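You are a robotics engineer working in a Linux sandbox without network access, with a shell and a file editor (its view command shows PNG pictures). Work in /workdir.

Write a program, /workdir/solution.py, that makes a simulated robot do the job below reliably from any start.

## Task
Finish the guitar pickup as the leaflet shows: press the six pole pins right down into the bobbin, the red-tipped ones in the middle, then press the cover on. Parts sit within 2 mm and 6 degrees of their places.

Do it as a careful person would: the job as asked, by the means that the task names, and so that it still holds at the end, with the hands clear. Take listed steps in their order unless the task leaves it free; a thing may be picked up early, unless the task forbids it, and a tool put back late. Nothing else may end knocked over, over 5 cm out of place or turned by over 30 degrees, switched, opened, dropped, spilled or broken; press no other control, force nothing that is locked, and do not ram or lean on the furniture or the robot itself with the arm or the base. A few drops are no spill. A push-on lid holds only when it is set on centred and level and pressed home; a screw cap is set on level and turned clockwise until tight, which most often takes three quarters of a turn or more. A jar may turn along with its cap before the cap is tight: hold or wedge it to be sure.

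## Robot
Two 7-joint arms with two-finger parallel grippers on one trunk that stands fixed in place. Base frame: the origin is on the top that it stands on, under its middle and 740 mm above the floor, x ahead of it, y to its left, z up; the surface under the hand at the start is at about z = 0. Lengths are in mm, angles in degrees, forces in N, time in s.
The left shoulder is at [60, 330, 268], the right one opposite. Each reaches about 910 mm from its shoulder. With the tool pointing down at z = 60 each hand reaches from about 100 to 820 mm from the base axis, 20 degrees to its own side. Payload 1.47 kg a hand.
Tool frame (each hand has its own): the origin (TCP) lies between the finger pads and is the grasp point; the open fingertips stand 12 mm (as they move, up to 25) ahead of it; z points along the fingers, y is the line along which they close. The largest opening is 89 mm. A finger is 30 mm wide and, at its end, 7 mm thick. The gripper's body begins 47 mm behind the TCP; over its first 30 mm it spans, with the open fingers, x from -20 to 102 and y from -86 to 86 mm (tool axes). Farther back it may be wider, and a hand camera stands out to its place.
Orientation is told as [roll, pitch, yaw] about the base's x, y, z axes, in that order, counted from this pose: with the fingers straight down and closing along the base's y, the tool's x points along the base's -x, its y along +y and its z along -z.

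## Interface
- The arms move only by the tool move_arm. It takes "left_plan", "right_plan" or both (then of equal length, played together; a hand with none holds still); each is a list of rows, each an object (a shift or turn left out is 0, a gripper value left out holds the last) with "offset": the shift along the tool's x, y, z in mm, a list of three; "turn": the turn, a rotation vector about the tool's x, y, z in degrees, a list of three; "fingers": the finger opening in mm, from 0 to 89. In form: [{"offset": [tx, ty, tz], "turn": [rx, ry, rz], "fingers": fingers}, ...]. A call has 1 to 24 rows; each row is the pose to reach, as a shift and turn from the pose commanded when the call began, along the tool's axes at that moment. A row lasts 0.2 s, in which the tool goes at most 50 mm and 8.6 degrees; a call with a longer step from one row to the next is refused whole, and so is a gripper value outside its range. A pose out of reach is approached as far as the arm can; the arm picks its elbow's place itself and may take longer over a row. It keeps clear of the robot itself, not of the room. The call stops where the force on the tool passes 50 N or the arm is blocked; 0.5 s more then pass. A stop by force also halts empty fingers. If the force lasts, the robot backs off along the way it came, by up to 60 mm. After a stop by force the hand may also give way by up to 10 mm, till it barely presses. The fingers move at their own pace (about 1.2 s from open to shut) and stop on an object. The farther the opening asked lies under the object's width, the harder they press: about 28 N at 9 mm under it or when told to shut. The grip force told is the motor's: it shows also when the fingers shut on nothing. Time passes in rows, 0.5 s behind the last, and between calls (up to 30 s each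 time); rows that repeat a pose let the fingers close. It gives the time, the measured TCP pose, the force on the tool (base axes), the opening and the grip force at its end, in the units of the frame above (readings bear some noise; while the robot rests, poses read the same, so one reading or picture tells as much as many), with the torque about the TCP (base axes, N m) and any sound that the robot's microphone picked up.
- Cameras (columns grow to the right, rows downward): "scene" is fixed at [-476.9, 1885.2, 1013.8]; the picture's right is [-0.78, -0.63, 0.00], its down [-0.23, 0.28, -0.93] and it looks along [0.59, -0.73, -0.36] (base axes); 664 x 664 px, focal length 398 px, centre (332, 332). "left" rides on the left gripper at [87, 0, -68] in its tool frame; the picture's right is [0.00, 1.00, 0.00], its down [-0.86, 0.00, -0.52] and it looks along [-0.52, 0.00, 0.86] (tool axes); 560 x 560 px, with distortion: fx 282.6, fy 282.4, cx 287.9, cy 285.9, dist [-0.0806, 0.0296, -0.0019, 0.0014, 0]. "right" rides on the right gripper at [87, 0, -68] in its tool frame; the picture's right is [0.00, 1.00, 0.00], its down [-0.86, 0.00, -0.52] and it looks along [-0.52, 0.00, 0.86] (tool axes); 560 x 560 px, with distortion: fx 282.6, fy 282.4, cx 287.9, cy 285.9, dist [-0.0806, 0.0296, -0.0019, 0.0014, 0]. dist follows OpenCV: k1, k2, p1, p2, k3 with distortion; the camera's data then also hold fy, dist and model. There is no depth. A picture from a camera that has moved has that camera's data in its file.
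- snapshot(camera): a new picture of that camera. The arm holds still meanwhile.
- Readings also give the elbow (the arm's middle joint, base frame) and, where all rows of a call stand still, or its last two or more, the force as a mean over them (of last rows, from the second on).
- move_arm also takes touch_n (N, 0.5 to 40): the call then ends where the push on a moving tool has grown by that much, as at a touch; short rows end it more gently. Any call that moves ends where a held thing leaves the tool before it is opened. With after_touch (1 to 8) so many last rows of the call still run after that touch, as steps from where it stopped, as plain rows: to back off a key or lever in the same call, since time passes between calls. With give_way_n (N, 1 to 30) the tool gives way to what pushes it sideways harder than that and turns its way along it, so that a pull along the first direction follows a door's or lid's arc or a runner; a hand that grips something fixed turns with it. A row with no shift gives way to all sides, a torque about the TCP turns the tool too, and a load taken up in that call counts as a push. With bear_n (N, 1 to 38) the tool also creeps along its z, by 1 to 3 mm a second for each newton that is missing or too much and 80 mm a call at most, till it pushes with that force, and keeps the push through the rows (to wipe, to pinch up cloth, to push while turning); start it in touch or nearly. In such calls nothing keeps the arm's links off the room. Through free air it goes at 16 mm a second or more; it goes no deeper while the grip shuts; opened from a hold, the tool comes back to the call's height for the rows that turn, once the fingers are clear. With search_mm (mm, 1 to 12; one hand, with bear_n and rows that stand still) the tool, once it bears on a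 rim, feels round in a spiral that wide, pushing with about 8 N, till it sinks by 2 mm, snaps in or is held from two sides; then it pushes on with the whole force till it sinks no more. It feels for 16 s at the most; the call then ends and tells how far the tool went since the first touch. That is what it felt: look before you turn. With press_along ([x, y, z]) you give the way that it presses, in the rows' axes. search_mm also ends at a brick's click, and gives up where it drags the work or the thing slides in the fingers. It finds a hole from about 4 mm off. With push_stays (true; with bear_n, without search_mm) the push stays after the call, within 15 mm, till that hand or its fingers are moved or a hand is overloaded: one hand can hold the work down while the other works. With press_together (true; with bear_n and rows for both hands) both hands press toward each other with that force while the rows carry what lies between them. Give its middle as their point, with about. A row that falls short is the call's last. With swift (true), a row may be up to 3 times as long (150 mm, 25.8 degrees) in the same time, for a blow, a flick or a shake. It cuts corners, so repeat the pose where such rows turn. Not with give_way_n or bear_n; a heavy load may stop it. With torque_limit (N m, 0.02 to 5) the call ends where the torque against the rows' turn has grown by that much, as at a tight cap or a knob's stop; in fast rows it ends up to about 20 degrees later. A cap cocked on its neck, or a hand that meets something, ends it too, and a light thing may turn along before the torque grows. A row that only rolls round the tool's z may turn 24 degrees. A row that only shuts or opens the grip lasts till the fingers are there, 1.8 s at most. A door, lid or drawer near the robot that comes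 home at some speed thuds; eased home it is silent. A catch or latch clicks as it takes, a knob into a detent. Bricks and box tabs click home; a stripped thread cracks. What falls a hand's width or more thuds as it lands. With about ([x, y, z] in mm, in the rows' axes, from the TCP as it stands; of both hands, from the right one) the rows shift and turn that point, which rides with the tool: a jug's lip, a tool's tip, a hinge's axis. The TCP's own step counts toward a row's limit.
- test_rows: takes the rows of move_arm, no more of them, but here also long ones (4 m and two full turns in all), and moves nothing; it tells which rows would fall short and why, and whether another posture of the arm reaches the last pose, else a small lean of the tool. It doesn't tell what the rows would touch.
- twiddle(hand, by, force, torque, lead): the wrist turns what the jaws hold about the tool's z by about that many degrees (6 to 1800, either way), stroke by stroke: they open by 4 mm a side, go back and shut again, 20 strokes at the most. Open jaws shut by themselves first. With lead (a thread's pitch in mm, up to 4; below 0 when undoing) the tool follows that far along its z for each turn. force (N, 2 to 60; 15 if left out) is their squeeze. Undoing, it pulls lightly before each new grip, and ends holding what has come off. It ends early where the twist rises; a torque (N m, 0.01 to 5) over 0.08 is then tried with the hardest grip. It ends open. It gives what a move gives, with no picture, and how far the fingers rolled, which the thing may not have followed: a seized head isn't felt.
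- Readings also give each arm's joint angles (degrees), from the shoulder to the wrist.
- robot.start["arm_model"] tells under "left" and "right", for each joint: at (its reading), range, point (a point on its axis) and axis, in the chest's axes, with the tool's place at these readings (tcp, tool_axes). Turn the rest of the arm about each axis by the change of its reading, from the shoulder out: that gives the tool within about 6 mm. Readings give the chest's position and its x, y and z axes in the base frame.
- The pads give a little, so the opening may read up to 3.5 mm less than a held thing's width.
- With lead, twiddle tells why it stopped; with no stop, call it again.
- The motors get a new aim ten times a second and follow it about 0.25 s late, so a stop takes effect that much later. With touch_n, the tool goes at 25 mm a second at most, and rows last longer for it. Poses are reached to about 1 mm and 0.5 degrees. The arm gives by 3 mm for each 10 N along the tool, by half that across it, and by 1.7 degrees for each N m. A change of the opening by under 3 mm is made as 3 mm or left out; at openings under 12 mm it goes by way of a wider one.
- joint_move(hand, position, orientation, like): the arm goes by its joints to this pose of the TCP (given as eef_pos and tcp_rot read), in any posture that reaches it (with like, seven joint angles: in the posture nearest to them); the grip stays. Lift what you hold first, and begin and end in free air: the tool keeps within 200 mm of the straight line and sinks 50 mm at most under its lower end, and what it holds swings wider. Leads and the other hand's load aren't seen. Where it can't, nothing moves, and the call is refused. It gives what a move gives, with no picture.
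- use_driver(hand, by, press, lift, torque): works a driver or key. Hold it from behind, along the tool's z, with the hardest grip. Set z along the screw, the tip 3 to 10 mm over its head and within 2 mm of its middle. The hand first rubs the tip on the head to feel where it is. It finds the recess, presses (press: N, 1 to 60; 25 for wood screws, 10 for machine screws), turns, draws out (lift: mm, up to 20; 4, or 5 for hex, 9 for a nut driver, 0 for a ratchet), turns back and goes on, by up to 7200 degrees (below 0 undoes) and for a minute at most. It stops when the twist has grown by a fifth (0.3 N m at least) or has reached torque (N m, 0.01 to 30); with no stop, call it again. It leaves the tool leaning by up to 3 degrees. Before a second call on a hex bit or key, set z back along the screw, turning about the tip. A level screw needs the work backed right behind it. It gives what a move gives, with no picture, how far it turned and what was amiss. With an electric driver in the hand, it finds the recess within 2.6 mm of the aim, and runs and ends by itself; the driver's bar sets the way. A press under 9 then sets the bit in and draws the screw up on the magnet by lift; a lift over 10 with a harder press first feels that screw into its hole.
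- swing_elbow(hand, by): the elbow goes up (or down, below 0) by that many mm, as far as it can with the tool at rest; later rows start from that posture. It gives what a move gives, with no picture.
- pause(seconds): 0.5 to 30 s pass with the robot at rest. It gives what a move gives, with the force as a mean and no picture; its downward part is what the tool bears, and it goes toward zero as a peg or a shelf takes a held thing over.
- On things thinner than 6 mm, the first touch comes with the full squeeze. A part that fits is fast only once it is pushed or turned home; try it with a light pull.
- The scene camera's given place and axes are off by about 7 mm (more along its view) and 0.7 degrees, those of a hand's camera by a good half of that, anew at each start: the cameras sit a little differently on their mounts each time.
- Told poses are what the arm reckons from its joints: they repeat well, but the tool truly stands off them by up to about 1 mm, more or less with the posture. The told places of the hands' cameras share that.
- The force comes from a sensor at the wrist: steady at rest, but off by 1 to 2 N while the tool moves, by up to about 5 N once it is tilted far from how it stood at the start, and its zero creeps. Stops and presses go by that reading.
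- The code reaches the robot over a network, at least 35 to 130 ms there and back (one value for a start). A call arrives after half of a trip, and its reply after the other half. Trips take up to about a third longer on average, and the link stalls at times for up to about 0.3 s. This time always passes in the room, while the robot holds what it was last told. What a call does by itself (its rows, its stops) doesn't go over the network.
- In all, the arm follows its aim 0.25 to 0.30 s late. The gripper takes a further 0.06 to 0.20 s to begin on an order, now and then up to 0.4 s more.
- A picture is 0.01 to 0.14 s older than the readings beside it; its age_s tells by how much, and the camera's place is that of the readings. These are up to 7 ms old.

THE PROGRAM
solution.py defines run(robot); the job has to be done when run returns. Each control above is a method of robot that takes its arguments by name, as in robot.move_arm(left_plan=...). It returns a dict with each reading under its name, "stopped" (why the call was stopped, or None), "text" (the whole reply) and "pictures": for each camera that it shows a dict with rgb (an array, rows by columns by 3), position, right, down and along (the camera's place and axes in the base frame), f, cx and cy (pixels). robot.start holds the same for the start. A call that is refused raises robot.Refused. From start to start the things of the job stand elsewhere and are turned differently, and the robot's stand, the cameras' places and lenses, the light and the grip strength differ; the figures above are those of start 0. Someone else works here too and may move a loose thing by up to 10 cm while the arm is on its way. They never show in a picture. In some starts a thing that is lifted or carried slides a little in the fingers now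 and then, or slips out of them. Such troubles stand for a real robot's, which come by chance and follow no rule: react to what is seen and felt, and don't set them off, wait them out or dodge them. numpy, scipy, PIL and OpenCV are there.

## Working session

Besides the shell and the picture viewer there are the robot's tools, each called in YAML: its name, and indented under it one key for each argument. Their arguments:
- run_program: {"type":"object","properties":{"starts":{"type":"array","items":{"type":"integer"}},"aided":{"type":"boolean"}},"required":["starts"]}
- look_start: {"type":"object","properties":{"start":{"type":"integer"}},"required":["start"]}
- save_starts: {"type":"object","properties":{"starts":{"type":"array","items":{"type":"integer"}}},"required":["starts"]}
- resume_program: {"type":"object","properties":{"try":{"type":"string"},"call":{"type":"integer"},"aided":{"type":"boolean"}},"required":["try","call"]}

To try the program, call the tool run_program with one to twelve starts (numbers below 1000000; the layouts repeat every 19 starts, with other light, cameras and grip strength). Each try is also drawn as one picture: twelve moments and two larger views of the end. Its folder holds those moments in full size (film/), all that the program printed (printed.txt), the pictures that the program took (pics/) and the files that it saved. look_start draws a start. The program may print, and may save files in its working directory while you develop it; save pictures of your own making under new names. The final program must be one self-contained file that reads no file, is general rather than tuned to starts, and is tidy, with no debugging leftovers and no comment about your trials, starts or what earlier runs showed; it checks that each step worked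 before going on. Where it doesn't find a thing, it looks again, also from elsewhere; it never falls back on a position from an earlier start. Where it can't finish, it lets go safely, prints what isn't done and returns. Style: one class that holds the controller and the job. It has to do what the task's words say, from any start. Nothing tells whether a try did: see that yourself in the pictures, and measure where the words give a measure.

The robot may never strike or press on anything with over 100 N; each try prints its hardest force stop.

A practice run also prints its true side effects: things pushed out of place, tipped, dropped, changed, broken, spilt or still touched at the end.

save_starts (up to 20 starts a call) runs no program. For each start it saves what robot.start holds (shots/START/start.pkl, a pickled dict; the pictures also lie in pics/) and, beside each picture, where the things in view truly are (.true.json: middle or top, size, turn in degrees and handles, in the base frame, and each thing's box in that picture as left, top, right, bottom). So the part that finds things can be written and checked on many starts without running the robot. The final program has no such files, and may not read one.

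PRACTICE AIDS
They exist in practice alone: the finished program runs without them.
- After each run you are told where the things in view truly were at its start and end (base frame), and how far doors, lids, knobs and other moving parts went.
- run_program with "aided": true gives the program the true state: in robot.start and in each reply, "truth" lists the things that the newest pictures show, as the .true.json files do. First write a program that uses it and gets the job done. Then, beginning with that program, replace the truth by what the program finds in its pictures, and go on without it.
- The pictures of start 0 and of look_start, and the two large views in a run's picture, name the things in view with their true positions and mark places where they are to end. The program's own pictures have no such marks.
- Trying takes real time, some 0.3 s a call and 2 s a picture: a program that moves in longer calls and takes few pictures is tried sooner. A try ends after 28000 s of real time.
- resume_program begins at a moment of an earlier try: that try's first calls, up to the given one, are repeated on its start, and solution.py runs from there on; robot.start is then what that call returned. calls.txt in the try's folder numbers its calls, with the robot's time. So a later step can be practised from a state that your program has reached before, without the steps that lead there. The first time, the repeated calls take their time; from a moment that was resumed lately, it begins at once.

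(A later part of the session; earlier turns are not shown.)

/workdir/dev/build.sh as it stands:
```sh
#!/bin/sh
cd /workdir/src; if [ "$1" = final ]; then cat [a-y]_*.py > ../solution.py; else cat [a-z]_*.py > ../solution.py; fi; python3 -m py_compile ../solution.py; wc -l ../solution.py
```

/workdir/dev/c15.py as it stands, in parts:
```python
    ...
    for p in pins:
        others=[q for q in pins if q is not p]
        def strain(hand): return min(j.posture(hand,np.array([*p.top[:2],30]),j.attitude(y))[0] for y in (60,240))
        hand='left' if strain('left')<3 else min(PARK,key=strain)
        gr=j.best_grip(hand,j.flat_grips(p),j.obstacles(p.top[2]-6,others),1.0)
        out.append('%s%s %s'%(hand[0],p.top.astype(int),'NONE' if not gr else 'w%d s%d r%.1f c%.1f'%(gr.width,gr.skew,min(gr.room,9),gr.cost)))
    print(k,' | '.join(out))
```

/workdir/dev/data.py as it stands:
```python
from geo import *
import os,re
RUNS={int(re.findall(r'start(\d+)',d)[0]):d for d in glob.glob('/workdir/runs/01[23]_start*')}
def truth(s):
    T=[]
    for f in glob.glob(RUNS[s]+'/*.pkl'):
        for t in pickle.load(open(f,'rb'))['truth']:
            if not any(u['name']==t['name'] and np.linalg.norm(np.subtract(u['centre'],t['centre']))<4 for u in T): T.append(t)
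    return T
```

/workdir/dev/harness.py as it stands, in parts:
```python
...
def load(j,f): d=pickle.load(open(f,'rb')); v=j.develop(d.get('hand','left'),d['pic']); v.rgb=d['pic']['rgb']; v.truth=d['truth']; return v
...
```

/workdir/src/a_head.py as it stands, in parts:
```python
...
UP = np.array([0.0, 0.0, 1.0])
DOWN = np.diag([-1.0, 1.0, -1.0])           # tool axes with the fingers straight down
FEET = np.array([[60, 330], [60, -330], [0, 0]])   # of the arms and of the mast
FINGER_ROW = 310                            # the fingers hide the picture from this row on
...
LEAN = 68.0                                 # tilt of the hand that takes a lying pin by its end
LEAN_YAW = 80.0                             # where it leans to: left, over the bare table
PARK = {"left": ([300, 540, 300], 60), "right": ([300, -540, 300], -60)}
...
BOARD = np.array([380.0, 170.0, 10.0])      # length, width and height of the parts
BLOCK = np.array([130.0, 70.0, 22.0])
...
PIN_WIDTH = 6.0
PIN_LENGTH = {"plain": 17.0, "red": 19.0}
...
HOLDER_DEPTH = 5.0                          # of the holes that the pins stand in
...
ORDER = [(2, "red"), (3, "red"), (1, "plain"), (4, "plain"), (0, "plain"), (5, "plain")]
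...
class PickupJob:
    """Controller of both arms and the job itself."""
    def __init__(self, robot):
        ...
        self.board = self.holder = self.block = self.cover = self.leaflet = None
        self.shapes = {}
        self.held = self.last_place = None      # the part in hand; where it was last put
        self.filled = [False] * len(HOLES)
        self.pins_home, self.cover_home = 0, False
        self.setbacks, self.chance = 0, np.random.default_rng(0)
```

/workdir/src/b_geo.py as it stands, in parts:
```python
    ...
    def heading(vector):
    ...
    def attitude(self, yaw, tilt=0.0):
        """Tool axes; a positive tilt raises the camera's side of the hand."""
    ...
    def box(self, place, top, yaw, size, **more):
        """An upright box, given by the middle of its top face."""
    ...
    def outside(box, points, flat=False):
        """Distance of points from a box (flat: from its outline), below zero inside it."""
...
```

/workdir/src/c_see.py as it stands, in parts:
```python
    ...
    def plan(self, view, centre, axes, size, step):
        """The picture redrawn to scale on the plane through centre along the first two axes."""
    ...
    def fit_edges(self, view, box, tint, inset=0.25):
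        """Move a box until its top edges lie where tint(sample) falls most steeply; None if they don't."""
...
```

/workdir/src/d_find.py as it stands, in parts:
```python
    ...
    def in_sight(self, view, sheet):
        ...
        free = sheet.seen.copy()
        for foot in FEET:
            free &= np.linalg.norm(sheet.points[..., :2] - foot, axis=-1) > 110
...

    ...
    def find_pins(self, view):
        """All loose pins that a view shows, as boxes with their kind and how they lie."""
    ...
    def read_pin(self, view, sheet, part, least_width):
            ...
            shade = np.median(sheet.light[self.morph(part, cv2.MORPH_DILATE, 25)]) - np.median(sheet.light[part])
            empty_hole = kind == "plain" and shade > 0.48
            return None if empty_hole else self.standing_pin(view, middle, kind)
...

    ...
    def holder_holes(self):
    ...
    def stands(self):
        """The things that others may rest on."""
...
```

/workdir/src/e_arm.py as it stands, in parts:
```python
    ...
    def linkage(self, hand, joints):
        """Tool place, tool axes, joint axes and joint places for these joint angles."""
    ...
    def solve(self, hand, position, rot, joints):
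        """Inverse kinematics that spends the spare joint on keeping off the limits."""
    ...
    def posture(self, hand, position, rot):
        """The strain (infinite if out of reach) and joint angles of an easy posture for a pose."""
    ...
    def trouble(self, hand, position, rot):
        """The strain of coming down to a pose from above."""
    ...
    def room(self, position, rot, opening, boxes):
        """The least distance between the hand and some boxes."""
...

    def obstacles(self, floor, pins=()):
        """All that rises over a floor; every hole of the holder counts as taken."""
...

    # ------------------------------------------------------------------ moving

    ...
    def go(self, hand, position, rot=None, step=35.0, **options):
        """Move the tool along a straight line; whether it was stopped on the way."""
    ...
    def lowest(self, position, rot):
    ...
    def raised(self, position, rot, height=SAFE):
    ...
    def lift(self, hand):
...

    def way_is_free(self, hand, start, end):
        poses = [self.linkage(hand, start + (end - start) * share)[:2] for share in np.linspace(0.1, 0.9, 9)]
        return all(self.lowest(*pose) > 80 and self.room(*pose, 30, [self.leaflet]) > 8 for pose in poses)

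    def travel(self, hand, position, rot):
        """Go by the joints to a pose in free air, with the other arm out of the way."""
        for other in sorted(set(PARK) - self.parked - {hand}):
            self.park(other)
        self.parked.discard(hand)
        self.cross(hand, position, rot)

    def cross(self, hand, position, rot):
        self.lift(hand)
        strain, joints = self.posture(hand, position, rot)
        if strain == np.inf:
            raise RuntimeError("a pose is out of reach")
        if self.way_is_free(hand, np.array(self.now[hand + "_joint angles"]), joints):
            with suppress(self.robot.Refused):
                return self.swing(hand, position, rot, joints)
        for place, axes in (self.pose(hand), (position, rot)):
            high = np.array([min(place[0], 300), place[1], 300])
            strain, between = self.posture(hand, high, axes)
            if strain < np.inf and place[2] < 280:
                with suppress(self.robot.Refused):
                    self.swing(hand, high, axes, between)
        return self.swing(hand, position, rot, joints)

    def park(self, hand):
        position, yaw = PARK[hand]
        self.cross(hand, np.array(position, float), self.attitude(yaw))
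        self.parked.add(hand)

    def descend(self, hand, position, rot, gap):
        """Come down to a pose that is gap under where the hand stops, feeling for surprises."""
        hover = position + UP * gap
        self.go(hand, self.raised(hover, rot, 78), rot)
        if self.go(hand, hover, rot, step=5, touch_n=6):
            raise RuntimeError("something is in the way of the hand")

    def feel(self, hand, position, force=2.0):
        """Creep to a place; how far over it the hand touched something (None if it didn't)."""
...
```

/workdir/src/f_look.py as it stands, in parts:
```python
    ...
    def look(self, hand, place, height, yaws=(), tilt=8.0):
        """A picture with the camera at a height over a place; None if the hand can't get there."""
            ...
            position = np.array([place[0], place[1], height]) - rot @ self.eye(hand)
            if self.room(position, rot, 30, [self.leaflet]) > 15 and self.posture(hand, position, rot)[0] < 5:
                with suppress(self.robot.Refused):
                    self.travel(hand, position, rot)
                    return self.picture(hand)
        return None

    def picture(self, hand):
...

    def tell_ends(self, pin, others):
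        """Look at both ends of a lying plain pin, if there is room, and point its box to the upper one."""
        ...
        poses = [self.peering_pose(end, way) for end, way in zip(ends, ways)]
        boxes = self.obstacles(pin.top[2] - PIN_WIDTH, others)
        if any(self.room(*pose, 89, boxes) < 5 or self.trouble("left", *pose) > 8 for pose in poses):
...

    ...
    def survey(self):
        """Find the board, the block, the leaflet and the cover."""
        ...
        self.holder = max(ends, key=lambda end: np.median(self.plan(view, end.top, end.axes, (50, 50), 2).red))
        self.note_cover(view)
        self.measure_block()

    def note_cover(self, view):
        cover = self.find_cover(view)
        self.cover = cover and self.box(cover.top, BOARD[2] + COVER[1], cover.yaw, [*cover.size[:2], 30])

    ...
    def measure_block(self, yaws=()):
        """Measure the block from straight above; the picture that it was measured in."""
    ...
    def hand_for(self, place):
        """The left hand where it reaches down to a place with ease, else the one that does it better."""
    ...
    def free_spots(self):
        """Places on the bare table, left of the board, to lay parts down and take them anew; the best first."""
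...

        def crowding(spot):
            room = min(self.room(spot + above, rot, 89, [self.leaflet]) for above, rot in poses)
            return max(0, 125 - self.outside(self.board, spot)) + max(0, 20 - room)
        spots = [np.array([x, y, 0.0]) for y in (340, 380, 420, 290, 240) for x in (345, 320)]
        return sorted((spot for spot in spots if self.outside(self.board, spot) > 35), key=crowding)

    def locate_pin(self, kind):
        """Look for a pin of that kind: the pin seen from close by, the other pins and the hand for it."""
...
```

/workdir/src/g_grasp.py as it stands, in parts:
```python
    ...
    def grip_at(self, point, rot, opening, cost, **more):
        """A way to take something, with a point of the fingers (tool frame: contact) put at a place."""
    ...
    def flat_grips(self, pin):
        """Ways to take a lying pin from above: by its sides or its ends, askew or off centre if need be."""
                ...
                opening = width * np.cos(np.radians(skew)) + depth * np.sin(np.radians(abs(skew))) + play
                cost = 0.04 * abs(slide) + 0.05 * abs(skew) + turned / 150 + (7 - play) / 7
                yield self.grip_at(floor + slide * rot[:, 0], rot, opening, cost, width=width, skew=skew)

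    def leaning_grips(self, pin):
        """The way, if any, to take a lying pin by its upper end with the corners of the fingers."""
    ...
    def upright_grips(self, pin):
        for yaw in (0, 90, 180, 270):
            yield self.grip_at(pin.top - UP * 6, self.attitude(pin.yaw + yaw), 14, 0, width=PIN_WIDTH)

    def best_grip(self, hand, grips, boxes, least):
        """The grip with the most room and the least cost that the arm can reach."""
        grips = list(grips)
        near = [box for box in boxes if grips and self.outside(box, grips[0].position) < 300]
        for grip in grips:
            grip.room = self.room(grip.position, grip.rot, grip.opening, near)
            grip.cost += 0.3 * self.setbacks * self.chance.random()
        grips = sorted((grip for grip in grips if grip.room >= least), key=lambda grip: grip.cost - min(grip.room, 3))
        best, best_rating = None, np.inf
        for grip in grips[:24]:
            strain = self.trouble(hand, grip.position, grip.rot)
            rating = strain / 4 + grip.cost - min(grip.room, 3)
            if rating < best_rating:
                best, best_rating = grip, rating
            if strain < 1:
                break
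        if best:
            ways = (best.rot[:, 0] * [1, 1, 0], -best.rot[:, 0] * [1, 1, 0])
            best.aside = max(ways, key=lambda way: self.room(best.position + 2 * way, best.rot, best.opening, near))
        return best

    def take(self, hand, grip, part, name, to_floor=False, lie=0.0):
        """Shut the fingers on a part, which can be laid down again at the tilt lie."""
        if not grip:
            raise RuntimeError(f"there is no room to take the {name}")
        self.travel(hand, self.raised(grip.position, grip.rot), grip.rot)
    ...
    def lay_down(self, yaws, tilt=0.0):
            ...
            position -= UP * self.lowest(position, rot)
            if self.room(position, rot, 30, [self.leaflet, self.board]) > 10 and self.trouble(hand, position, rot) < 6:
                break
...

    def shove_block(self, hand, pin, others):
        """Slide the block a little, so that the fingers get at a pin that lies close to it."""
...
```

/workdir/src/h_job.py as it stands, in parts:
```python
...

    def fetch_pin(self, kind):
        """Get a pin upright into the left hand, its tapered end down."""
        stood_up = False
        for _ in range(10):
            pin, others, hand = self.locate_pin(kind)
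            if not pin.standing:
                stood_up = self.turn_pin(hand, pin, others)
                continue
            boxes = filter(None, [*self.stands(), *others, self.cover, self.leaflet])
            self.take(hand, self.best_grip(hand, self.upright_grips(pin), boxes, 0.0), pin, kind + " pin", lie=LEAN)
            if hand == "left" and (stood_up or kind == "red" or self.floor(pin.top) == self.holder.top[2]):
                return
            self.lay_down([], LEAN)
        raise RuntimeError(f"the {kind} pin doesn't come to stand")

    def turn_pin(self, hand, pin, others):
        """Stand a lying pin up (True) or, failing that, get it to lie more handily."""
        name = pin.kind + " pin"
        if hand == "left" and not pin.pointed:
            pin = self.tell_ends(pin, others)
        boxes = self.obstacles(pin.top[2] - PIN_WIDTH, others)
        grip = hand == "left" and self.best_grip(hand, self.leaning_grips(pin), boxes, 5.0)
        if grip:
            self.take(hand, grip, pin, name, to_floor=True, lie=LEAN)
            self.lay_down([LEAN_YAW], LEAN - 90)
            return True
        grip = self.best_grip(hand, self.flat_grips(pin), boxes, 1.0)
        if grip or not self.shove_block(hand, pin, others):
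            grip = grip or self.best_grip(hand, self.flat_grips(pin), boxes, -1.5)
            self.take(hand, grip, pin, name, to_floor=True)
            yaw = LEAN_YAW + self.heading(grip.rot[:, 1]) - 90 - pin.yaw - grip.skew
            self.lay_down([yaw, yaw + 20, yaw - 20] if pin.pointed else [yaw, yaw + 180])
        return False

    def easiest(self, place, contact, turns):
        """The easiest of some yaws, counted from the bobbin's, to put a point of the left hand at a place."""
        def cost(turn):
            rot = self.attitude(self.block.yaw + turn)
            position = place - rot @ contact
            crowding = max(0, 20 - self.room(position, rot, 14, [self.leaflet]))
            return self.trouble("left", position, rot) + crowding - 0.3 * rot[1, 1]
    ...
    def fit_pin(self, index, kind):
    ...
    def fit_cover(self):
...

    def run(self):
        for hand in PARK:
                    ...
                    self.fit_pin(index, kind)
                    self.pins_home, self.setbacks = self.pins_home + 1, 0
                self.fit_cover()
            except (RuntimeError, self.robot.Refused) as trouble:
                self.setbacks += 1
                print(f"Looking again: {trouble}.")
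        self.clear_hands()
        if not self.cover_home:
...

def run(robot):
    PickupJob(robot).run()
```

```bash
cd /workdir; python - <<'E'
def sub(p, old, new, count=1):
    s=open(p).read(); assert old in s, (p, old); open(p,'w').write(s.replace(old,new) if count==0 else s.replace(old,new,count))
def between(p,a,b,new):
    s=open(p).read(); i=s.index(a); k=s.index(b,i) if b else len(s); open(p,'w').write(s[:i]+new+s[k:])

sub('src/d_find.py','shade > 0.48','shade > 0.27')
sub('src/d_find.py','for foot in FEET:','for foot in FEET.values():')
sub('src/a_head.py','FEET = np.array([[60, 330], [60, -330], [0, 0]])   # of the arms and of the mast','FEET = {"left": (60, 330), "right": (60, -330), "mast": (0, 0)}')
between('src/a_head.py','        self.shapes = {}','        self.filled','''        self.shapes = {}
        self.loose, self.tried = [], []         # other pins last seen; places where a pin couldn't be had
        self.shoved = np.zeros(3)               # how far the block has been slid
        self.held = self.last_place = None      # the part in hand; where it was last put
''')

between('src/e_arm.py','    def obstacles(','    # ------------------------------------------------------------------ moving','''    def hindrances(self):
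        """The tall things that the hands keep away from: the leaflet and the robot's own columns."""
        return [self.leaflet, *(self.box(foot, 400, 0, [150, 150, 400]) for name, foot in FEET.items() if name != "mast"),
                self.box(FEET["mast"], 400, 0, [90, 90, 400])]

    def obstacles(self, floor):
        """All that rises over a floor; beside the holder, every hole of it counts as taken."""
        rack = [self.box(hole, hole[2] - HOLDER_DEPTH + PIN_LENGTH["red"], self.holder.yaw, [6.5, 6.5, 14])
                for hole in self.holder_holes() if floor < hole[2] - 1]
        boxes = [*self.stands(), *rack, *self.loose, self.cover, *self.hindrances()]
        return [box for box in boxes if box and box.top[2] > floor + 1]

''')
between('src/e_arm.py','    def way_is_free(','    def park(','''    def way_is_free(self, hand, start, end):
        """Whether the hand stays high, near the straight line and off the leaflet between two postures."""
        shares = np.linspace(0, 1, 10 + int(np.abs(end - start).max() / 8))
        poses = [self.linkage(hand, start + (end - start) * share)[:2] for share in shares]
        first, last = poses[0][0], poses[-1][0]
        line = np.linspace(first, last, 30)
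        return all(self.lowest(place, rot) > 80 and place[2] > min(first[2], last[2]) - 45
                   and np.linalg.norm(line - place, axis=1).min() < 180
                   and self.room(place, rot, 30, [self.leaflet]) > 8 for place, rot in poses[1:-1])

    def routes(self, hand, position, rot):
        """Lists of poses that lead to a pose: straight, then over stops ever higher and nearer the arm's foot."""
        yield [(position, rot)]
        foot = np.array(FEET[hand])
        for reach, height in ((460, 190), (370, 300), (310, 380)):
            stops = []
            for place, axes in (self.pose(hand), (position, rot)):
                out = place[:2] - foot
                stops.append((np.r_[foot + out * min(1, reach / np.linalg.norm(out)), max(place[2], height)], axes))
            for chosen in (stops[:1], stops[1:], stops):
                yield [*chosen, (position, rot)]

    def cross(self, hand, position, rot):
        """Go by the joints to a pose in free air, along the first route that is free."""
        self.lift(hand)
        for route in self.routes(hand, position, rot):
            strains, postures = zip(*(self.posture(hand, *pose) for pose in route))
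            if strains[-1] == np.inf:
                raise RuntimeError("a pose is out of reach")
            legs = zip((np.array(self.now[hand + "_joint angles"]), *postures), postures)
            if max(strains) < np.inf and all(self.way_is_free(hand, *leg) for leg in legs):
                with suppress(self.robot.Refused):
                    for pose, joints in zip(route, postures):
                        self.swing(hand, *pose, joints)
                    return
        raise RuntimeError("there is no free way to a pose")

    def travel(self, hand, position, rot):
        """Go to a pose in free air, with the other arm out of the way."""
        for other in sorted(set(PARK) - self.parked - {hand}):
            self.park(other)
        self.parked.discard(hand)
        self.cross(hand, position, rot)

''')
E
cat > dev/c18.py <<'E'
# replay all swing targets of recent runs through the route planner
import sys; sys.path.insert(0,'/workdir/dev')
from harness import *
import collections
class R:
    class Refused(Exception): pass
for run in sys.argv[1:]:
    k=int(run.split('start')[1])%19
    r=R(); r.start=pickle.load(open('/workdir/shots/%d/start.pkl'%k,'rb')); j=PickupJob(r); j.now=dict(r.start)
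    j.leaflet=pickle.load(open('/workdir/runs/%s/p008.pkl'%run,'rb'))['world']['leaflet']
    stats=collections.Counter(); log=[]
    def swing(hand,p,rot,q):
        j.now[hand+'_eef_pos']=p; j.now[hand+'_tcp_rot']=Rotation.from_matrix(rot@DOWN).as_euler('xyz',degrees=True); j.now[hand+'_joint angles']=q; log.append(p.round())
    j.swing=swing; j.lift=lambda h:None
    t0=time.time()
    for line in open('/workdir/runs/%s/trace.txt'%run):
        m=re.match(r'\s*([\d.]+)\s+(swing|mv\d+).* ([lr]) (\[.*?\]) (\[.*?\]) F',line)
        if not m: continue
        hand={'l':'left','r':'right'}[m[3]]; p=np.array(eval(m[4])); rot=Rotation.from_euler('xyz',eval(m[5]),degrees=True).as_matrix()@DOWN
        if m[2]!='swing':
            if j.lowest(p,rot)>100:
                s,q=j.solve(hand,p,rot,np.array(j.now[hand+'_joint angles'])); swing(hand,p,rot,q)
            continue
        if abs(p[2]-300)<2.5 and abs(p[1])<500 and p[0]<302 and abs(eval(m[5])[1]-8)>1: continue
        log.clear(); a=j.pose(hand)
        try: j.cross(hand,p,rot); stats[len(log)]+=1
        except RuntimeError as e:
            print(run,m[1],hand,e,a[0],np.round(j.now[hand+'_tcp_rot']),p,m[5],np.round(j.now[hand+'_joint angles']),j.posture(hand,p,rot)[1].round()); swing(hand,p,rot,j.posture(hand,p,rot)[1])
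        if len(log)>2: print('   ',m[1],hand[0],a[0].round(),*log)
    print(run,dict(stats),round(time.time()-t0))
E
python dev/c18.py 026_start80 024_start59 026_start87 026_start94
```

```text
026_start80 878.8 left there is no free way to a pose [300.  410.1 299.6] [ 0.  8. 80.] [358.6 409.6  89.3] [0.1, 8.0, 79.9] [ -24.  -41.   -0.  140.    6.   86. -125.] [ -18.  -14.   -0.  157.   10.   42. -127.]
026_start80 {1: 116, 2: 21} 10
024_start59 289.0 right there is no free way to a pose [340.4 315.  133.3] [   0.   68. -100.] [ 300.3 -540.1  299.9] [0.1, -0.1, -59.9] [ 56.  46.   1. 109. -31. -45.  13.] [ -23.  -33.  -14.  134.   -8.   78. -153.]
024_start59 {1: 100, 2: 15} 11
026_start87 178.2 left there is no free way to a pose [300.3 420.3 299.8] [-0.  8. 80.] [358.8 420.5  83.6] [0.0, 8.3, 80.0] [ -26.  -40.   -0.  139.    6.   86. -127.] [ -20.  -12.   -0.  156.   11.   41. -129.]
026_start87 221.9 left there is no free way to a pose [300.1 420.6 300. ] [-0.  8. 80.] [358.4 420.1  83.3] [-0.1, 8.2, 80.0] [ -26.  -41.   -0.  139.    6.   86. -127.] [ -20.  -12.   -0.  156.   11.   41. -129.]
026_start87 509.9 left there is no free way to a pose [300.8 420.8 300. ] [ 0.  8. 80.] [359.1 419.7  83.5] [0.2, 8.1, 80.2] [ -26.  -40.   -0.  139.    6.   86. -127.] [ -20.  -12.   -0.  156.   11.   41. -128.]
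026_start87 577.3 left there is no free way to a pose [300.3 420.6 300.4] [ 0.  8. 80.] [359.  420.7  83.2] [0.1, 8.2, 80.0] [ -26.  -40.   -0.  139.    6.   86. -127.] [ -20.  -12.   -0.  156.   11.   41. -129.]
026_start87 647.7 left there is no free way to a pose [299.8 421.3 300.3] [-0.  8. 80.] [357.8 421.   83.3] [-0.1, 7.9, 79.9] [ -26.  -41.   -0.  139.    6.   86. -127.] [ -20.  -12.   -0.  156.   11.   41. -129.]
026_start87 {1: 91, 2: 4} 6
026_start94 154.4 left there is no free way to a pose [299.8 418.7 300.5] [-0.  8. 80.] [358.8 418.3  88.6] [0.2, 8.3, 80.1] [ -26.  -41.   -0.  139.    6.   86. -127.] [ -20.  -13.   -0.  156.   11.   42. -128.]
026_start94 197.0 left there is no free way to a pose [300.1 418.6 300.5] [ 0.  8. 80.] [358.3 418.1  88.5] [0.1, 8.1, 80.0] [ -26.  -41.   -0.  139.    6.   86. -127.] [ -20.  -13.   -0.  156.   10.   42. -128.]
026_start94 409.6 left there is no free way to a pose [299.9 418.6 299.9] [-0.  8. 80.] [358.1 418.1  88.3] [0.3, 8.2, 80.1] [ -26.  -41.   -0.  139.    6.   86. -127.] [ -20.  -13.   -0.  156.   10.   42. -128.]
026_start94 478.6 left there is no free way to a pose [299.8 419.2 300.4] [ 0.  8. 80.] [358.7 417.6  88.4] [0.3, 8.0, 79.9] [ -26.  -41.   -0.  139.    6.   86. -127.] [ -20.  -13.   -0.  156.   10.   42. -128.]
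026_start94 587.5 left there is no free way to a pose [299.8 418.5 299.9] [ 0.  8. 80.] [358.1 418.6  89. ] [0.3, 8.3, 80.0] [ -26.  -41.   -0.  139.    6.   86. -127.] [ -20.  -13.   -0.  156.   10.   42. -128.]
026_start94 652.8 left there is no free way to a pose [300.  418.6 300.4] [ 0.  8. 80.] [358.2 418.2  88.6] [0.2, 8.1, 80.1] [ -26.  -40.   -0.  139.    6.   87. -127.] [ -20.  -13.   -0.  156.   10.   42. -128.]
026_start94 722.8 left there is no free way to a pose [300.4 418.8 300.1] [ 0.  8. 80.] [358.  418.7  88.1] [-0.1, 8.1, 79.8] [ -26.  -40.   -0.  139.    6.   86. -127.] [ -20.  -13.   -0.  156.   11.   42. -129.]
026_start94 {1: 103, 2: 8} 8
```

```bash
cd /workdir; cat > dev/ed.py <<'E'
def sub(p, old, new, count=1):
    p='/workdir/src/'+p
    s=open(p).read(); assert old in s, (p, old); open(p,'w').write(s.replace(old,new) if count==0 else s.replace(old,new,count))
def between(p,a,b,new):
    p='/workdir/src/'+p
    s=open(p).read(); i=s.index(a); k=s.index(b,i) if b else len(s); open(p,'w').write(s[:i]+new+s[k:])
E
python - <<'E'
import sys; sys.path.insert(0,'/workdir/dev')
from ed import *
sub('e_arm.py','''        line = np.linspace(first, last, 30)
        return all(self.lowest(place, rot) > 80 and''','''        line, least = np.linspace(first, last, 30), min(80, self.lowest(*poses[-1]) - 2)
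        return all(self.lowest(place, rot) > least and''')
sub('e_arm.py','''                stops.append((np.r_[foot + out * min(1, reach / np.linalg.norm(out)), max(place[2], height)], axes))
''','''                stops.append((np.r_[foot + out * min(1, reach / np.linalg.norm(out)), max(place[2], height)],
                              self.attitude(self.heading(axes[:, 1]) - 90)))
''')
# looking
sub('f_look.py','''            if self.room(position, rot, 30, [self.leaflet]) > 15 and self.posture(hand, position, rot)[0] < 5:
                with suppress(self.robot.Refused):
                    self.travel(hand, position, rot)
                    return self.picture(hand)
''','''            if self.room(position, rot, 30, [self.leaflet]) > 15 and self.posture(hand, position, rot)[0] < 5:
                if self.reach(hand, position, rot):
                    return self.picture(hand)
''')
between('e_arm.py','    def cross(','    def descend(','''    def cross(self, hand, position, rot):
        """Go by the joints to a pose in free air, along the first route that is free; whether there was one."""
        self.lift(hand)
        for route in self.routes(hand, position, rot):
            strains, postures = zip(*(self.posture(hand, *pose) for pose in route))
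            legs = zip((np.array(self.now[hand + "_joint angles"]), *postures), postures)
            if max(strains) < np.inf and all(self.way_is_free(hand, *leg) for leg in legs):
                with suppress(self.robot.Refused):
                    for pose, joints in zip(route, postures):
                        self.swing(hand, *pose, joints)
                    return True
        return False

    def reach(self, hand, position, rot):
        """Park the other arm and go to a pose in free air; whether there was a way."""
        for other in set(PARK) - self.parked - {hand}:
            if not self.cross(other, np.array(PARK[other][0], float), self.attitude(PARK[other][1])):
                raise RuntimeError(f"the {other} arm can't be parked")
            self.parked.add(other)
        self.parked.discard(hand)
        return self.cross(hand, position, rot)

    def come_above(self, hand, position, rot):
        if not self.reach(hand, self.raised(position, rot), rot):
            raise RuntimeError("the arm finds no way to where it is needed")

''')
import re,glob
for p in glob.glob('/workdir/src/[f-h]_*.py'):
    s=open(p).read()
    s=re.sub(r'self\.travel\((\w+|"left"), self\.raised\(([\w.]+), ([\w.]+)\), [\w.]+\)',r'self.come_above(\1, \2, \3)',s)
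    open(p,'w').write(s)

sub('f_look.py','def tell_ends(self, pin, others):','def tell_ends(self, pin):')
sub('f_look.py','self.obstacles(pin.top[2] - PIN_WIDTH, others)','self.obstacles(pin.top[2] - PIN_WIDTH)')
between('f_look.py','        def crowding(spot):','        spots = [','''        def crowding(spot):
            room = min(self.room(spot + above, rot, 89, [self.leaflet]) for above, rot in poses)
            litter = sum(max(0, 70 - np.linalg.norm((pin.top - spot)[:2])) for pin in self.loose)
            return max(0, 125 - self.outside(self.board, spot)) + max(0, 20 - room) + litter
''')
between('f_look.py','    def locate_pin(',None,'''    def sightings(self, kind):
        """Rough places of pins of that kind, from one look after another."""
        places = [(self.holder.top, 270), (self.free_spots()[0], 270), (self.block.top, 232),
                  *((self.board.top + [x, y, 0], 300) for y in (120, -80, -260, 300, 480) for x in (70, -70))]
        if self.last_place is not None:
            yield self.last_place
            places.insert(0, (self.last_place, 270))
        for place, height in places:
            view = self.look("left", place, height)
            if view:
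                if np.linalg.norm(place - self.holder.top) < 60:
                    self.holder = self.fit_edges(view, self.holder, lambda strip: strip.red) or self.holder
                pins = [pin for pin in self.find_pins(view) if pin.kind == kind]
                yield from (pin.top for pin in sorted(pins, key=lambda pin: not pin.standing))

    def locate_pin(self, kind):
        """A pin of that kind seen from close by, and the hand for it; the hard ones are left till last."""
        for top in self.sightings(kind):
            if sum(np.linalg.norm((top - place)[:2]) < 5 for place in self.tried) > 1:
                continue
            hand = self.hand_for(top)
            view = self.look(hand, top, top[2] + 170, [LEAN_YAW] if top[1] > 230 else [])
            pins = sorted(self.find_pins(view) if view else [], key=lambda pin: np.linalg.norm(pin.top - top))
            if pins and pins[0].kind == kind and np.linalg.norm((pins[0].top - top)[:2]) < 25:
                self.last_place, self.loose = pins[0].top, pins[1:]
                return pins[0], hand
        self.tried = []
        raise RuntimeError(f"no {kind} pin is to be had")
''')

sub('g_grasp.py','''        for yaw in (0, 90, 180, 270):
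            yield self.grip_at(pin.top - UP * 6, self.attitude(pin.yaw + yaw), 14, 0, width=PIN_WIDTH)
''','''        """Ways to take a standing pin by its top."""
        for yaw, slide in product(range(0, 360, 30), (0, -9, 9)):
            rot, cost = self.attitude(pin.yaw + yaw), abs(slide) / 9 + 0.3 * bool(yaw % 90)
            yield self.grip_at(pin.top - UP * 6 + slide * rot[:, 0], rot, 14, cost, width=PIN_WIDTH)
''')
sub('g_grasp.py','''            grip.room = self.room(grip.position, grip.rot, grip.opening, near)
''','''            grip.room = self.room(grip.position, grip.rot, grip.opening, near)
            if grip.room >= least:
                grip.room = min(grip.room, self.room(grip.position, grip.rot, grip.width, near))
''')
sub('g_grasp.py','''cost = 0.04 * abs(slide) + 0.05 * abs(skew) + turned / 150''','''cost = 0.04 * abs(slide) + (skew / 18) ** 2 + turned / 150''')
sub('g_grasp.py','self.room(position, rot, 30, [self.leaflet, self.board]) > 10','self.room(position, rot, 30, [*self.hindrances(), self.board]) > 10')
between('g_grasp.py','    def shove_block(',None,'''    def shoves(self, hand, pin):
        """Shifts of the block that let the fingers get at a pin close to it, the best first."""
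        block, plans = self.block, []
        grid = np.array(list(product(np.linspace(-0.5, 0.5, 27), np.linspace(-0.5, 0.5, 15), [0])))
        for distance, way in product((20, 30), (*block.axes.T[:2], *-block.axes.T[:2])):
            self.block = self.box(block.top + way * distance, block.top[2], block.yaw, BLOCK)
            face = self.block.top + grid * BLOCK @ block.axes.T
            others = filter(None, (self.holder, self.cover, pin, *self.loose))
            if (min(self.outside(box, face, flat=True).min() for box in others) > 2
                    and np.linalg.norm(self.shoved + way * distance) < 42):
                grip = self.best_grip(hand, self.flat_grips(pin), self.obstacles(pin.top[2] - PIN_WIDTH), 1.0)
                if grip:
                    plans.append((grip.cost - min(grip.room, 3) + distance / 60, distance, way))
        self.block = block
        return [plan[1:] for plan in sorted(plans, key=lambda plan: plan[0])]

    def shove_block(self, hand, pin):
        """Slide the block a little away from a pin, if that helps; whether it was done."""
        for distance, way in self.shoves(hand, pin):
            behind = self.block.top - way * (np.abs(way @ self.block.axes) @ BLOCK / 2 + 11) - UP * 5
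            grips = [self.grip_at(behind, self.attitude(self.heading(way) + side), 0, 0, width=0) for side in (90, -90)]
            push = self.best_grip("left", grips, self.obstacles(BOARD[2]), 2.0)
            if push:
                self.come_above("left", push.position, push.rot)
                self.grip("left", 0)
                self.descend("left", push.position, push.rot, 0)
                self.go("left", push.position + way * (distance + 8), step=3, touch_n=25)
                self.go("left", self.pose("left")[0] - way * 4)
                self.shoved = self.shoved + way * distance
                self.measure_block()
                return True
        return False
''')

between('h_job.py','    def fetch_pin(','    def easiest(','''    def fetch_pin(self, kind):
        """Get a pin upright into the left hand, its tapered end down."""
        stood_at = None
        for _ in range(10):
            pin, hand = self.locate_pin(kind)
            if not pin.standing:
                stood_at = self.turn_pin(hand, pin)
                continue
            grip = self.best_grip(hand, self.upright_grips(pin), self.obstacles(self.holder.top[2] - 1), 0.0)
            self.take(hand, grip, pin, kind + " pin", lie=LEAN)
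            in_holder = np.linalg.norm((self.holder_holes() - pin.top)[:, :2], axis=1).min() < 4
            stood_up = stood_at is not None and np.linalg.norm((pin.top - stood_at)[:2]) < 20
            if hand == "left" and (kind == "red" or in_holder or stood_up):
                return
            self.lay_down([], LEAN)
        raise RuntimeError(f"the {kind} pin doesn't come to stand")

    def turn_pin(self, hand, pin):
        """Stand a lying pin up and tell where or, failing that, get it to lie more handily."""
        name = pin.kind + " pin"
        if hand == "left" and not pin.pointed:
            pin = self.tell_ends(pin)
        boxes = self.obstacles(pin.top[2] - PIN_WIDTH)
        grip = hand == "left" and self.best_grip(hand, self.leaning_grips(pin), boxes, 5.0)
        if grip:
            self.take(hand, grip, pin, name, to_floor=True, lie=LEAN)
            self.lay_down([LEAN_YAW], LEAN - 90)
            return self.last_place
        grip = self.best_grip(hand, self.flat_grips(pin), boxes, 1.0)
        if grip or not self.shove_block(hand, pin):
            grip = grip or self.best_grip(hand, self.flat_grips(pin), boxes, -1.5)
            self.take(hand, grip, pin, name, to_floor=True)
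            yaw = LEAN_YAW + self.heading(grip.rot[:, 1]) - 90 - pin.yaw - grip.skew
            self.lay_down([yaw, yaw + 20, yaw - 20] if pin.pointed else [yaw, yaw + 180])
        return None

''')
sub('h_job.py','''                    self.pins_home, self.setbacks = self.pins_home + 1, 0
''','''                    self.pins_home, self.setbacks, self.tried = self.pins_home + 1, 0, []
''')
sub('h_job.py','''                self.setbacks += 1
''','''                self.setbacks += 1
                self.tried += [] if self.last_place is None else [self.last_place]
''')
sub('h_job.py','max(0, 20 - self.room(position, rot, 14, [self.leaflet]))','max(0, 20 - self.room(position, rot, 14, self.hindrances()))')
E
sed -i 's/try: j.cross(hand,p,rot); stats\[len(log)\]+=1/try:\n            if not j.cross(hand,p,rot): raise RuntimeError("noway")\n            stats[len(log)]+=1/' dev/c18.py; grep -n "travel\|others" src/*.py; python dev/c18.py 026_start80 024_start59 026_start87 026_start94; sed -i 's/j.obstacles(p.top\[2\]-6,others)/j.obstacles(p.top[2]-6)/; s/others=\[q for/j.loose=[q for/' dev/c15.py; time python dev/c15.py
```

```text
src/d_find.py:197:        """The things that others may rest on."""
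src/g_grasp.py:109:            others = filter(None, (self.holder, self.cover, pin, *self.loose))
src/g_grasp.py:110:            if (min(self.outside(box, face, flat=True).min() for box in others) > 2
026_start80 {1: 128, 2: 10} 5
024_start59 {1: 104, 2: 12} 5
026_start87 {1: 97, 2: 3} 3
026_start94 {1: 110, 2: 8} 4
0 l[317 160  16] w6 s0 r9.0 c0.0
1 l[329  82  16] w6 s0 r9.0 c0.0
2 l[243  75  16] w17 s0 r3.7 c0.7 | r[200 165  16] w6 s0 r3.8 c0.2 | l[317 145  16] w6 s0 r9.0 c0.0
3 l[276  22  16] NONE | l[336  51  16] w6 s0 r3.7 c0.6 | l[313  44  16] w6 s0 r3.4 c0.2
4 r[186 169  16] w6 s0 r5.7 c0.2 | l[221  73  16] NONE | r[210 161  16] NONE | l[303 191   6] w6 s0 r3.1 c0.5 | l[300 102  16] w6 s0 r2.9 c0.0
5 r[198 149  16] w6 s0 r3.2 c0.2 | l[326 192   6] w6 s0 r7.7 c0.0 | l[299  96  16] w6 s0 r3.2 c0.4
6 l[318  79  16] w6 s0 r9.0 c0.0
7 l[287  74  16] w6 s0 r6.8 c0.0 | l[209  48  16] w17 s0 r1.1 c1.1 | l[164  31   6] w6 s0 r5.5 c0.6
8 l[200 -43  16] w6 s0 r3.3 c0.2 | l[272 -77  16] NONE | l[193  24  16] w6 s0 r7.6 c0.0 | l[275  14  16] w6 s0 r3.6 c0.7
9 r[211 134  16] w6 s0 r4.0 c0.5 | l[335  96  16] w6 s0 r9.0 c0.0 | l[286  75  16] w6 s11 r3.8 c1.1
10 l[243  98  16] w6 s0 r3.1 c0.0
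11 l[258  41  16] NONE | l[263 146  16] w6 s0 r4.5 c0.0
12 l[330 -86  16] w6 s0 r9.0 c0.0
13 l[ 271 -107   16] w6 s0 r9.0 c0.0 | l[356   6   6] w6 s0 r4.9 c0.5 | l[217  19  16] w6 s0 r4.7 c0.2
14 l[311  67  16] w6 s0 r9.0 c0.0 | r[259 201   6] w6 s0 r4.9 c0.1 | r[150 125   6] w6 s0 r3.3 c0.2
15 l[281 158  16] w6 s0 r5.0 c0.7
16 l[206  27  16] w17 s24 r2.0 c2.9 | l[256  22  16] NONE | l[250 139   6] w17 s0 r4.7 c1.1
17 l[315  25  16] w6 s0 r8.3 c0.0 | r[234 182   6] w6 s-11 r4.1 c1.1 | r[227 155  16] w6 s-22 r1.8 c2.7 | l[310 171  16] w6 s0 r9.0 c0.0
18 l[ 338 -134   16] w6 s0 r9.0 c0.0 | l[272 -10   6] w17 s16 r2.3 c1.9 | l[301 -80  16] w6 s0 r6.1 c0.0
real	2m40.677s
user	2m40.659s
sys	0m0.149s
```

```bash
cd /workdir; python - <<'E'
import sys; sys.path.insert(0,'/workdir/dev')
from ed import *
between('g_grasp.py','    def best_grip(','    def take(','''    def best_grip(self, hand, grips, boxes, least):
        """The grip with the most room and the least cost that the arm can reach; after setbacks, by some chance."""
        def room(grip, shift=0.0):
            return min(self.room(grip.position + shift, grip.rot, width, boxes) for width in (grip.opening, grip.width))

        best, strains = Thing(rating=np.inf), {}
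        costs = [(grip.cost + 0.3 * self.setbacks * self.chance.random(), grip) for grip in grips]
        for cost, grip in sorted(costs, key=lambda pair: pair[0]):
            if cost - 3 >= best.rating:
                break
            grip.room = room(grip)
            grip.rating = cost - min(grip.room, 3)
            if grip.room >= least and grip.rating < best.rating:
                key = grip.rot.tobytes()
                if key not in strains:
                    strains[key] = max(0.0, self.trouble(hand, grip.position, grip.rot) - 1)
                grip.rating += strains[key] / 4
                best = min(best, grip, key=lambda one: one.rating)
        if best.rating == np.inf:
            return None
        along = best.rot[:, 0] * [1, 1, 0]
        best.aside = max(along, -along, key=lambda way: room(best, 2 * way))
        return best

''')
sub('g_grasp.py','''    def shoves(self, hand, pin):
        """Shifts of the block that let the fingers get at a pin close to it, the best first."""''','''    def shoves(self, hand, pin, rating):
        """Shifts of the block that give a grip on a pin with a clearly better rating, the best first."""''')
sub('g_grasp.py','''                if grip:
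                    plans.append((grip.cost - min(grip.room, 3) + distance / 60, distance, way))''','''                if grip and grip.rating < rating - 1:
                    plans.append((grip.rating + distance / 60, distance, way))''')
sub('g_grasp.py','def shove_block(self, hand, pin):','def shove_block(self, hand, pin, rating):')
sub('g_grasp.py','in self.shoves(hand, pin):','in self.shoves(hand, pin, rating):')
between('h_job.py','''        grip = self.best_grip(hand, self.flat_grips(pin), boxes, 1.0)''','    def easiest(','''        grip = self.best_grip(hand, self.flat_grips(pin), boxes, 1.0)
        rating = grip.rating if grip else np.inf
        if rating > 0 and self.shove_block(hand, pin, rating):
            return None
        if not grip and self.setbacks > 2:
            grip = self.best_grip(hand, self.flat_grips(pin), boxes, -1.5)
        self.take(hand, grip, pin, name, to_floor=True)
        yaw = LEAN_YAW + self.heading(grip.rot[:, 1]) - 90 - pin.yaw - grip.skew
        self.lay_down([yaw, yaw + 20, yaw - 20] if pin.pointed else [yaw, yaw + 180])
        return None

''')
between('h_job.py','    def run(self):','def run(robot):','''    def work(self):
        """Do what is left of the job, beginning with a fresh look at the scene."""
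        self.clear_hands()
        self.survey()
        self.to_do.sort(key=lambda step: not self.filled[step[0]])
        while self.to_do:
            self.fit_pin(*self.to_do[0])
            self.to_do, self.setbacks, self.tried = self.to_do[1:], 0, []
        self.loose = self.litter = []
        self.fit_cover()

    def run(self):
        for hand in PARK:
            self.go(hand, self.pose(hand)[0] + [-100, 0, 20])
        while not self.cover_home and self.setbacks < 12:
            try:
                self.work()
            except (RuntimeError, self.robot.Refused) as trouble:
                print(f"Looking again: {trouble}.")
                self.setbacks += 1
                self.tried += [] if self.last_place is None else [self.last_place]
                if self.to_do and self.setbacks % 2 == 0:
                    hard = self.to_do[0][1]
                    self.to_do.sort(key=lambda step: step[1] == hard)
        self.clear_hands()
        if not self.cover_home:
            print(f"Not done: {len(self.to_do)} pins and the cover are not pressed home.")


''')
sub('a_head.py','self.pins_home, self.cover_home = 0, False','self.to_do, self.cover_home = list(ORDER), False')
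sub('a_head.py','''        self.loose, self.tried = [], []         # other pins last seen; places where a pin couldn't be had
''','''        self.loose, self.litter = [], []        # pins seen round the one to take, and on the bare table
        self.tried = []                         # places where a pin couldn't be had
''')
sub('f_look.py','for pin in self.loose)','for pin in self.loose + self.litter)')
sub('f_look.py','''        self.note_cover(view)
        self.measure_block()
''','''        self.note_cover(view)
        if self.setbacks:
            aside = self.look("left", (330, 340), 270, [LEAN_YAW])
            self.litter = self.find_pins(aside) if aside else []
        self.measure_block()
''')
E
sed -i 's/r%.1f c%.1f/r%.1f c%.1f/; s/gr.cost)))/gr.rating)))/' dev/c15.py; time python dev/c15.py; dev/build.sh
```

```text
0 l[317 160  16] w6 s0 r9.0 c-3.0
1 l[329  82  16] w6 s0 r9.0 c-3.0
2 l[243  75  16] w17 s0 r3.7 c-2.3 | r[200 165  16] w6 s0 r3.8 c-2.8 | l[317 145  16] w6 s0 r9.0 c-3.0
3 l[276  22  16] NONE | l[336  51  16] w6 s0 r3.7 c-2.4 | l[313  44  16] w6 s0 r3.4 c-2.8
4 r[186 169  16] w6 s0 r5.7 c-2.8 | l[221  73  16] NONE | r[210 161  16] NONE | l[303 191   6] w6 s0 r3.1 c-2.4 | l[300 102  16] w6 s0 r2.9 c-2.9
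5 r[198 149  16] w6 s0 r3.2 c-2.8 | l[326 192   6] w6 s0 r7.7 c-3.0 | l[299  96  16] w6 s0 r3.2 c-2.6
6 l[318  79  16] w6 s0 r9.0 c-3.0
7 l[287  74  16] w6 s0 r6.8 c-3.0 | l[209  48  16] w17 s0 r1.1 c-0.1 | l[164  31   6] w6 s0 r5.5 c-2.4
8 l[200 -43  16] w6 s0 r3.3 c-2.8 | l[272 -77  16] NONE | l[193  24  16] w6 s0 r7.6 c-3.0 | l[275  14  16] w6 s0 r3.6 c-2.3
9 r[211 134  16] w6 s0 r4.0 c-2.5 | l[335  96  16] w6 s0 r9.0 c-3.0 | l[286  75  16] w6 s11 r3.8 c-1.9
10 l[243  98  16] w6 s0 r3.1 c-3.0
11 l[258  41  16] NONE | l[263 146  16] w6 s0 r4.5 c-2.9
12 l[330 -86  16] w6 s0 r9.0 c-3.0
13 l[ 271 -107   16] w6 s0 r9.0 c-3.0 | l[356   6   6] w6 s0 r4.9 c-2.5 | l[217  19  16] w6 s0 r4.7 c-2.8
14 l[311  67  16] w6 s0 r9.0 c-3.0 | r[259 201   6] w6 s0 r4.9 c-2.9 | r[150 125   6] w6 s0 r3.3 c-2.8
15 l[281 158  16] w6 s0 r5.0 c-2.1
16 l[206  27  16] w17 s24 r2.0 c0.9 | l[256  22  16] NONE | l[250 139   6] w17 s0 r4.7 c-1.6
17 l[315  25  16] w6 s0 r8.3 c-3.0 | r[234 182   6] w6 s-11 r4.1 c-1.9 | r[227 155  16] w6 s-22 r1.8 c0.9 | l[310 171  16] w6 s0 r9.0 c-3.0
18 l[ 338 -134   16] w6 s0 r9.0 c-3.0 | l[272 -10   6] w17 s16 r2.3 c-0.4 | l[301 -80  16] w6 s0 r6.1 c-3.0
1256 ../solution.py
real	1m4.416s
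user	1m4.269s
sys	0m0.248s
```

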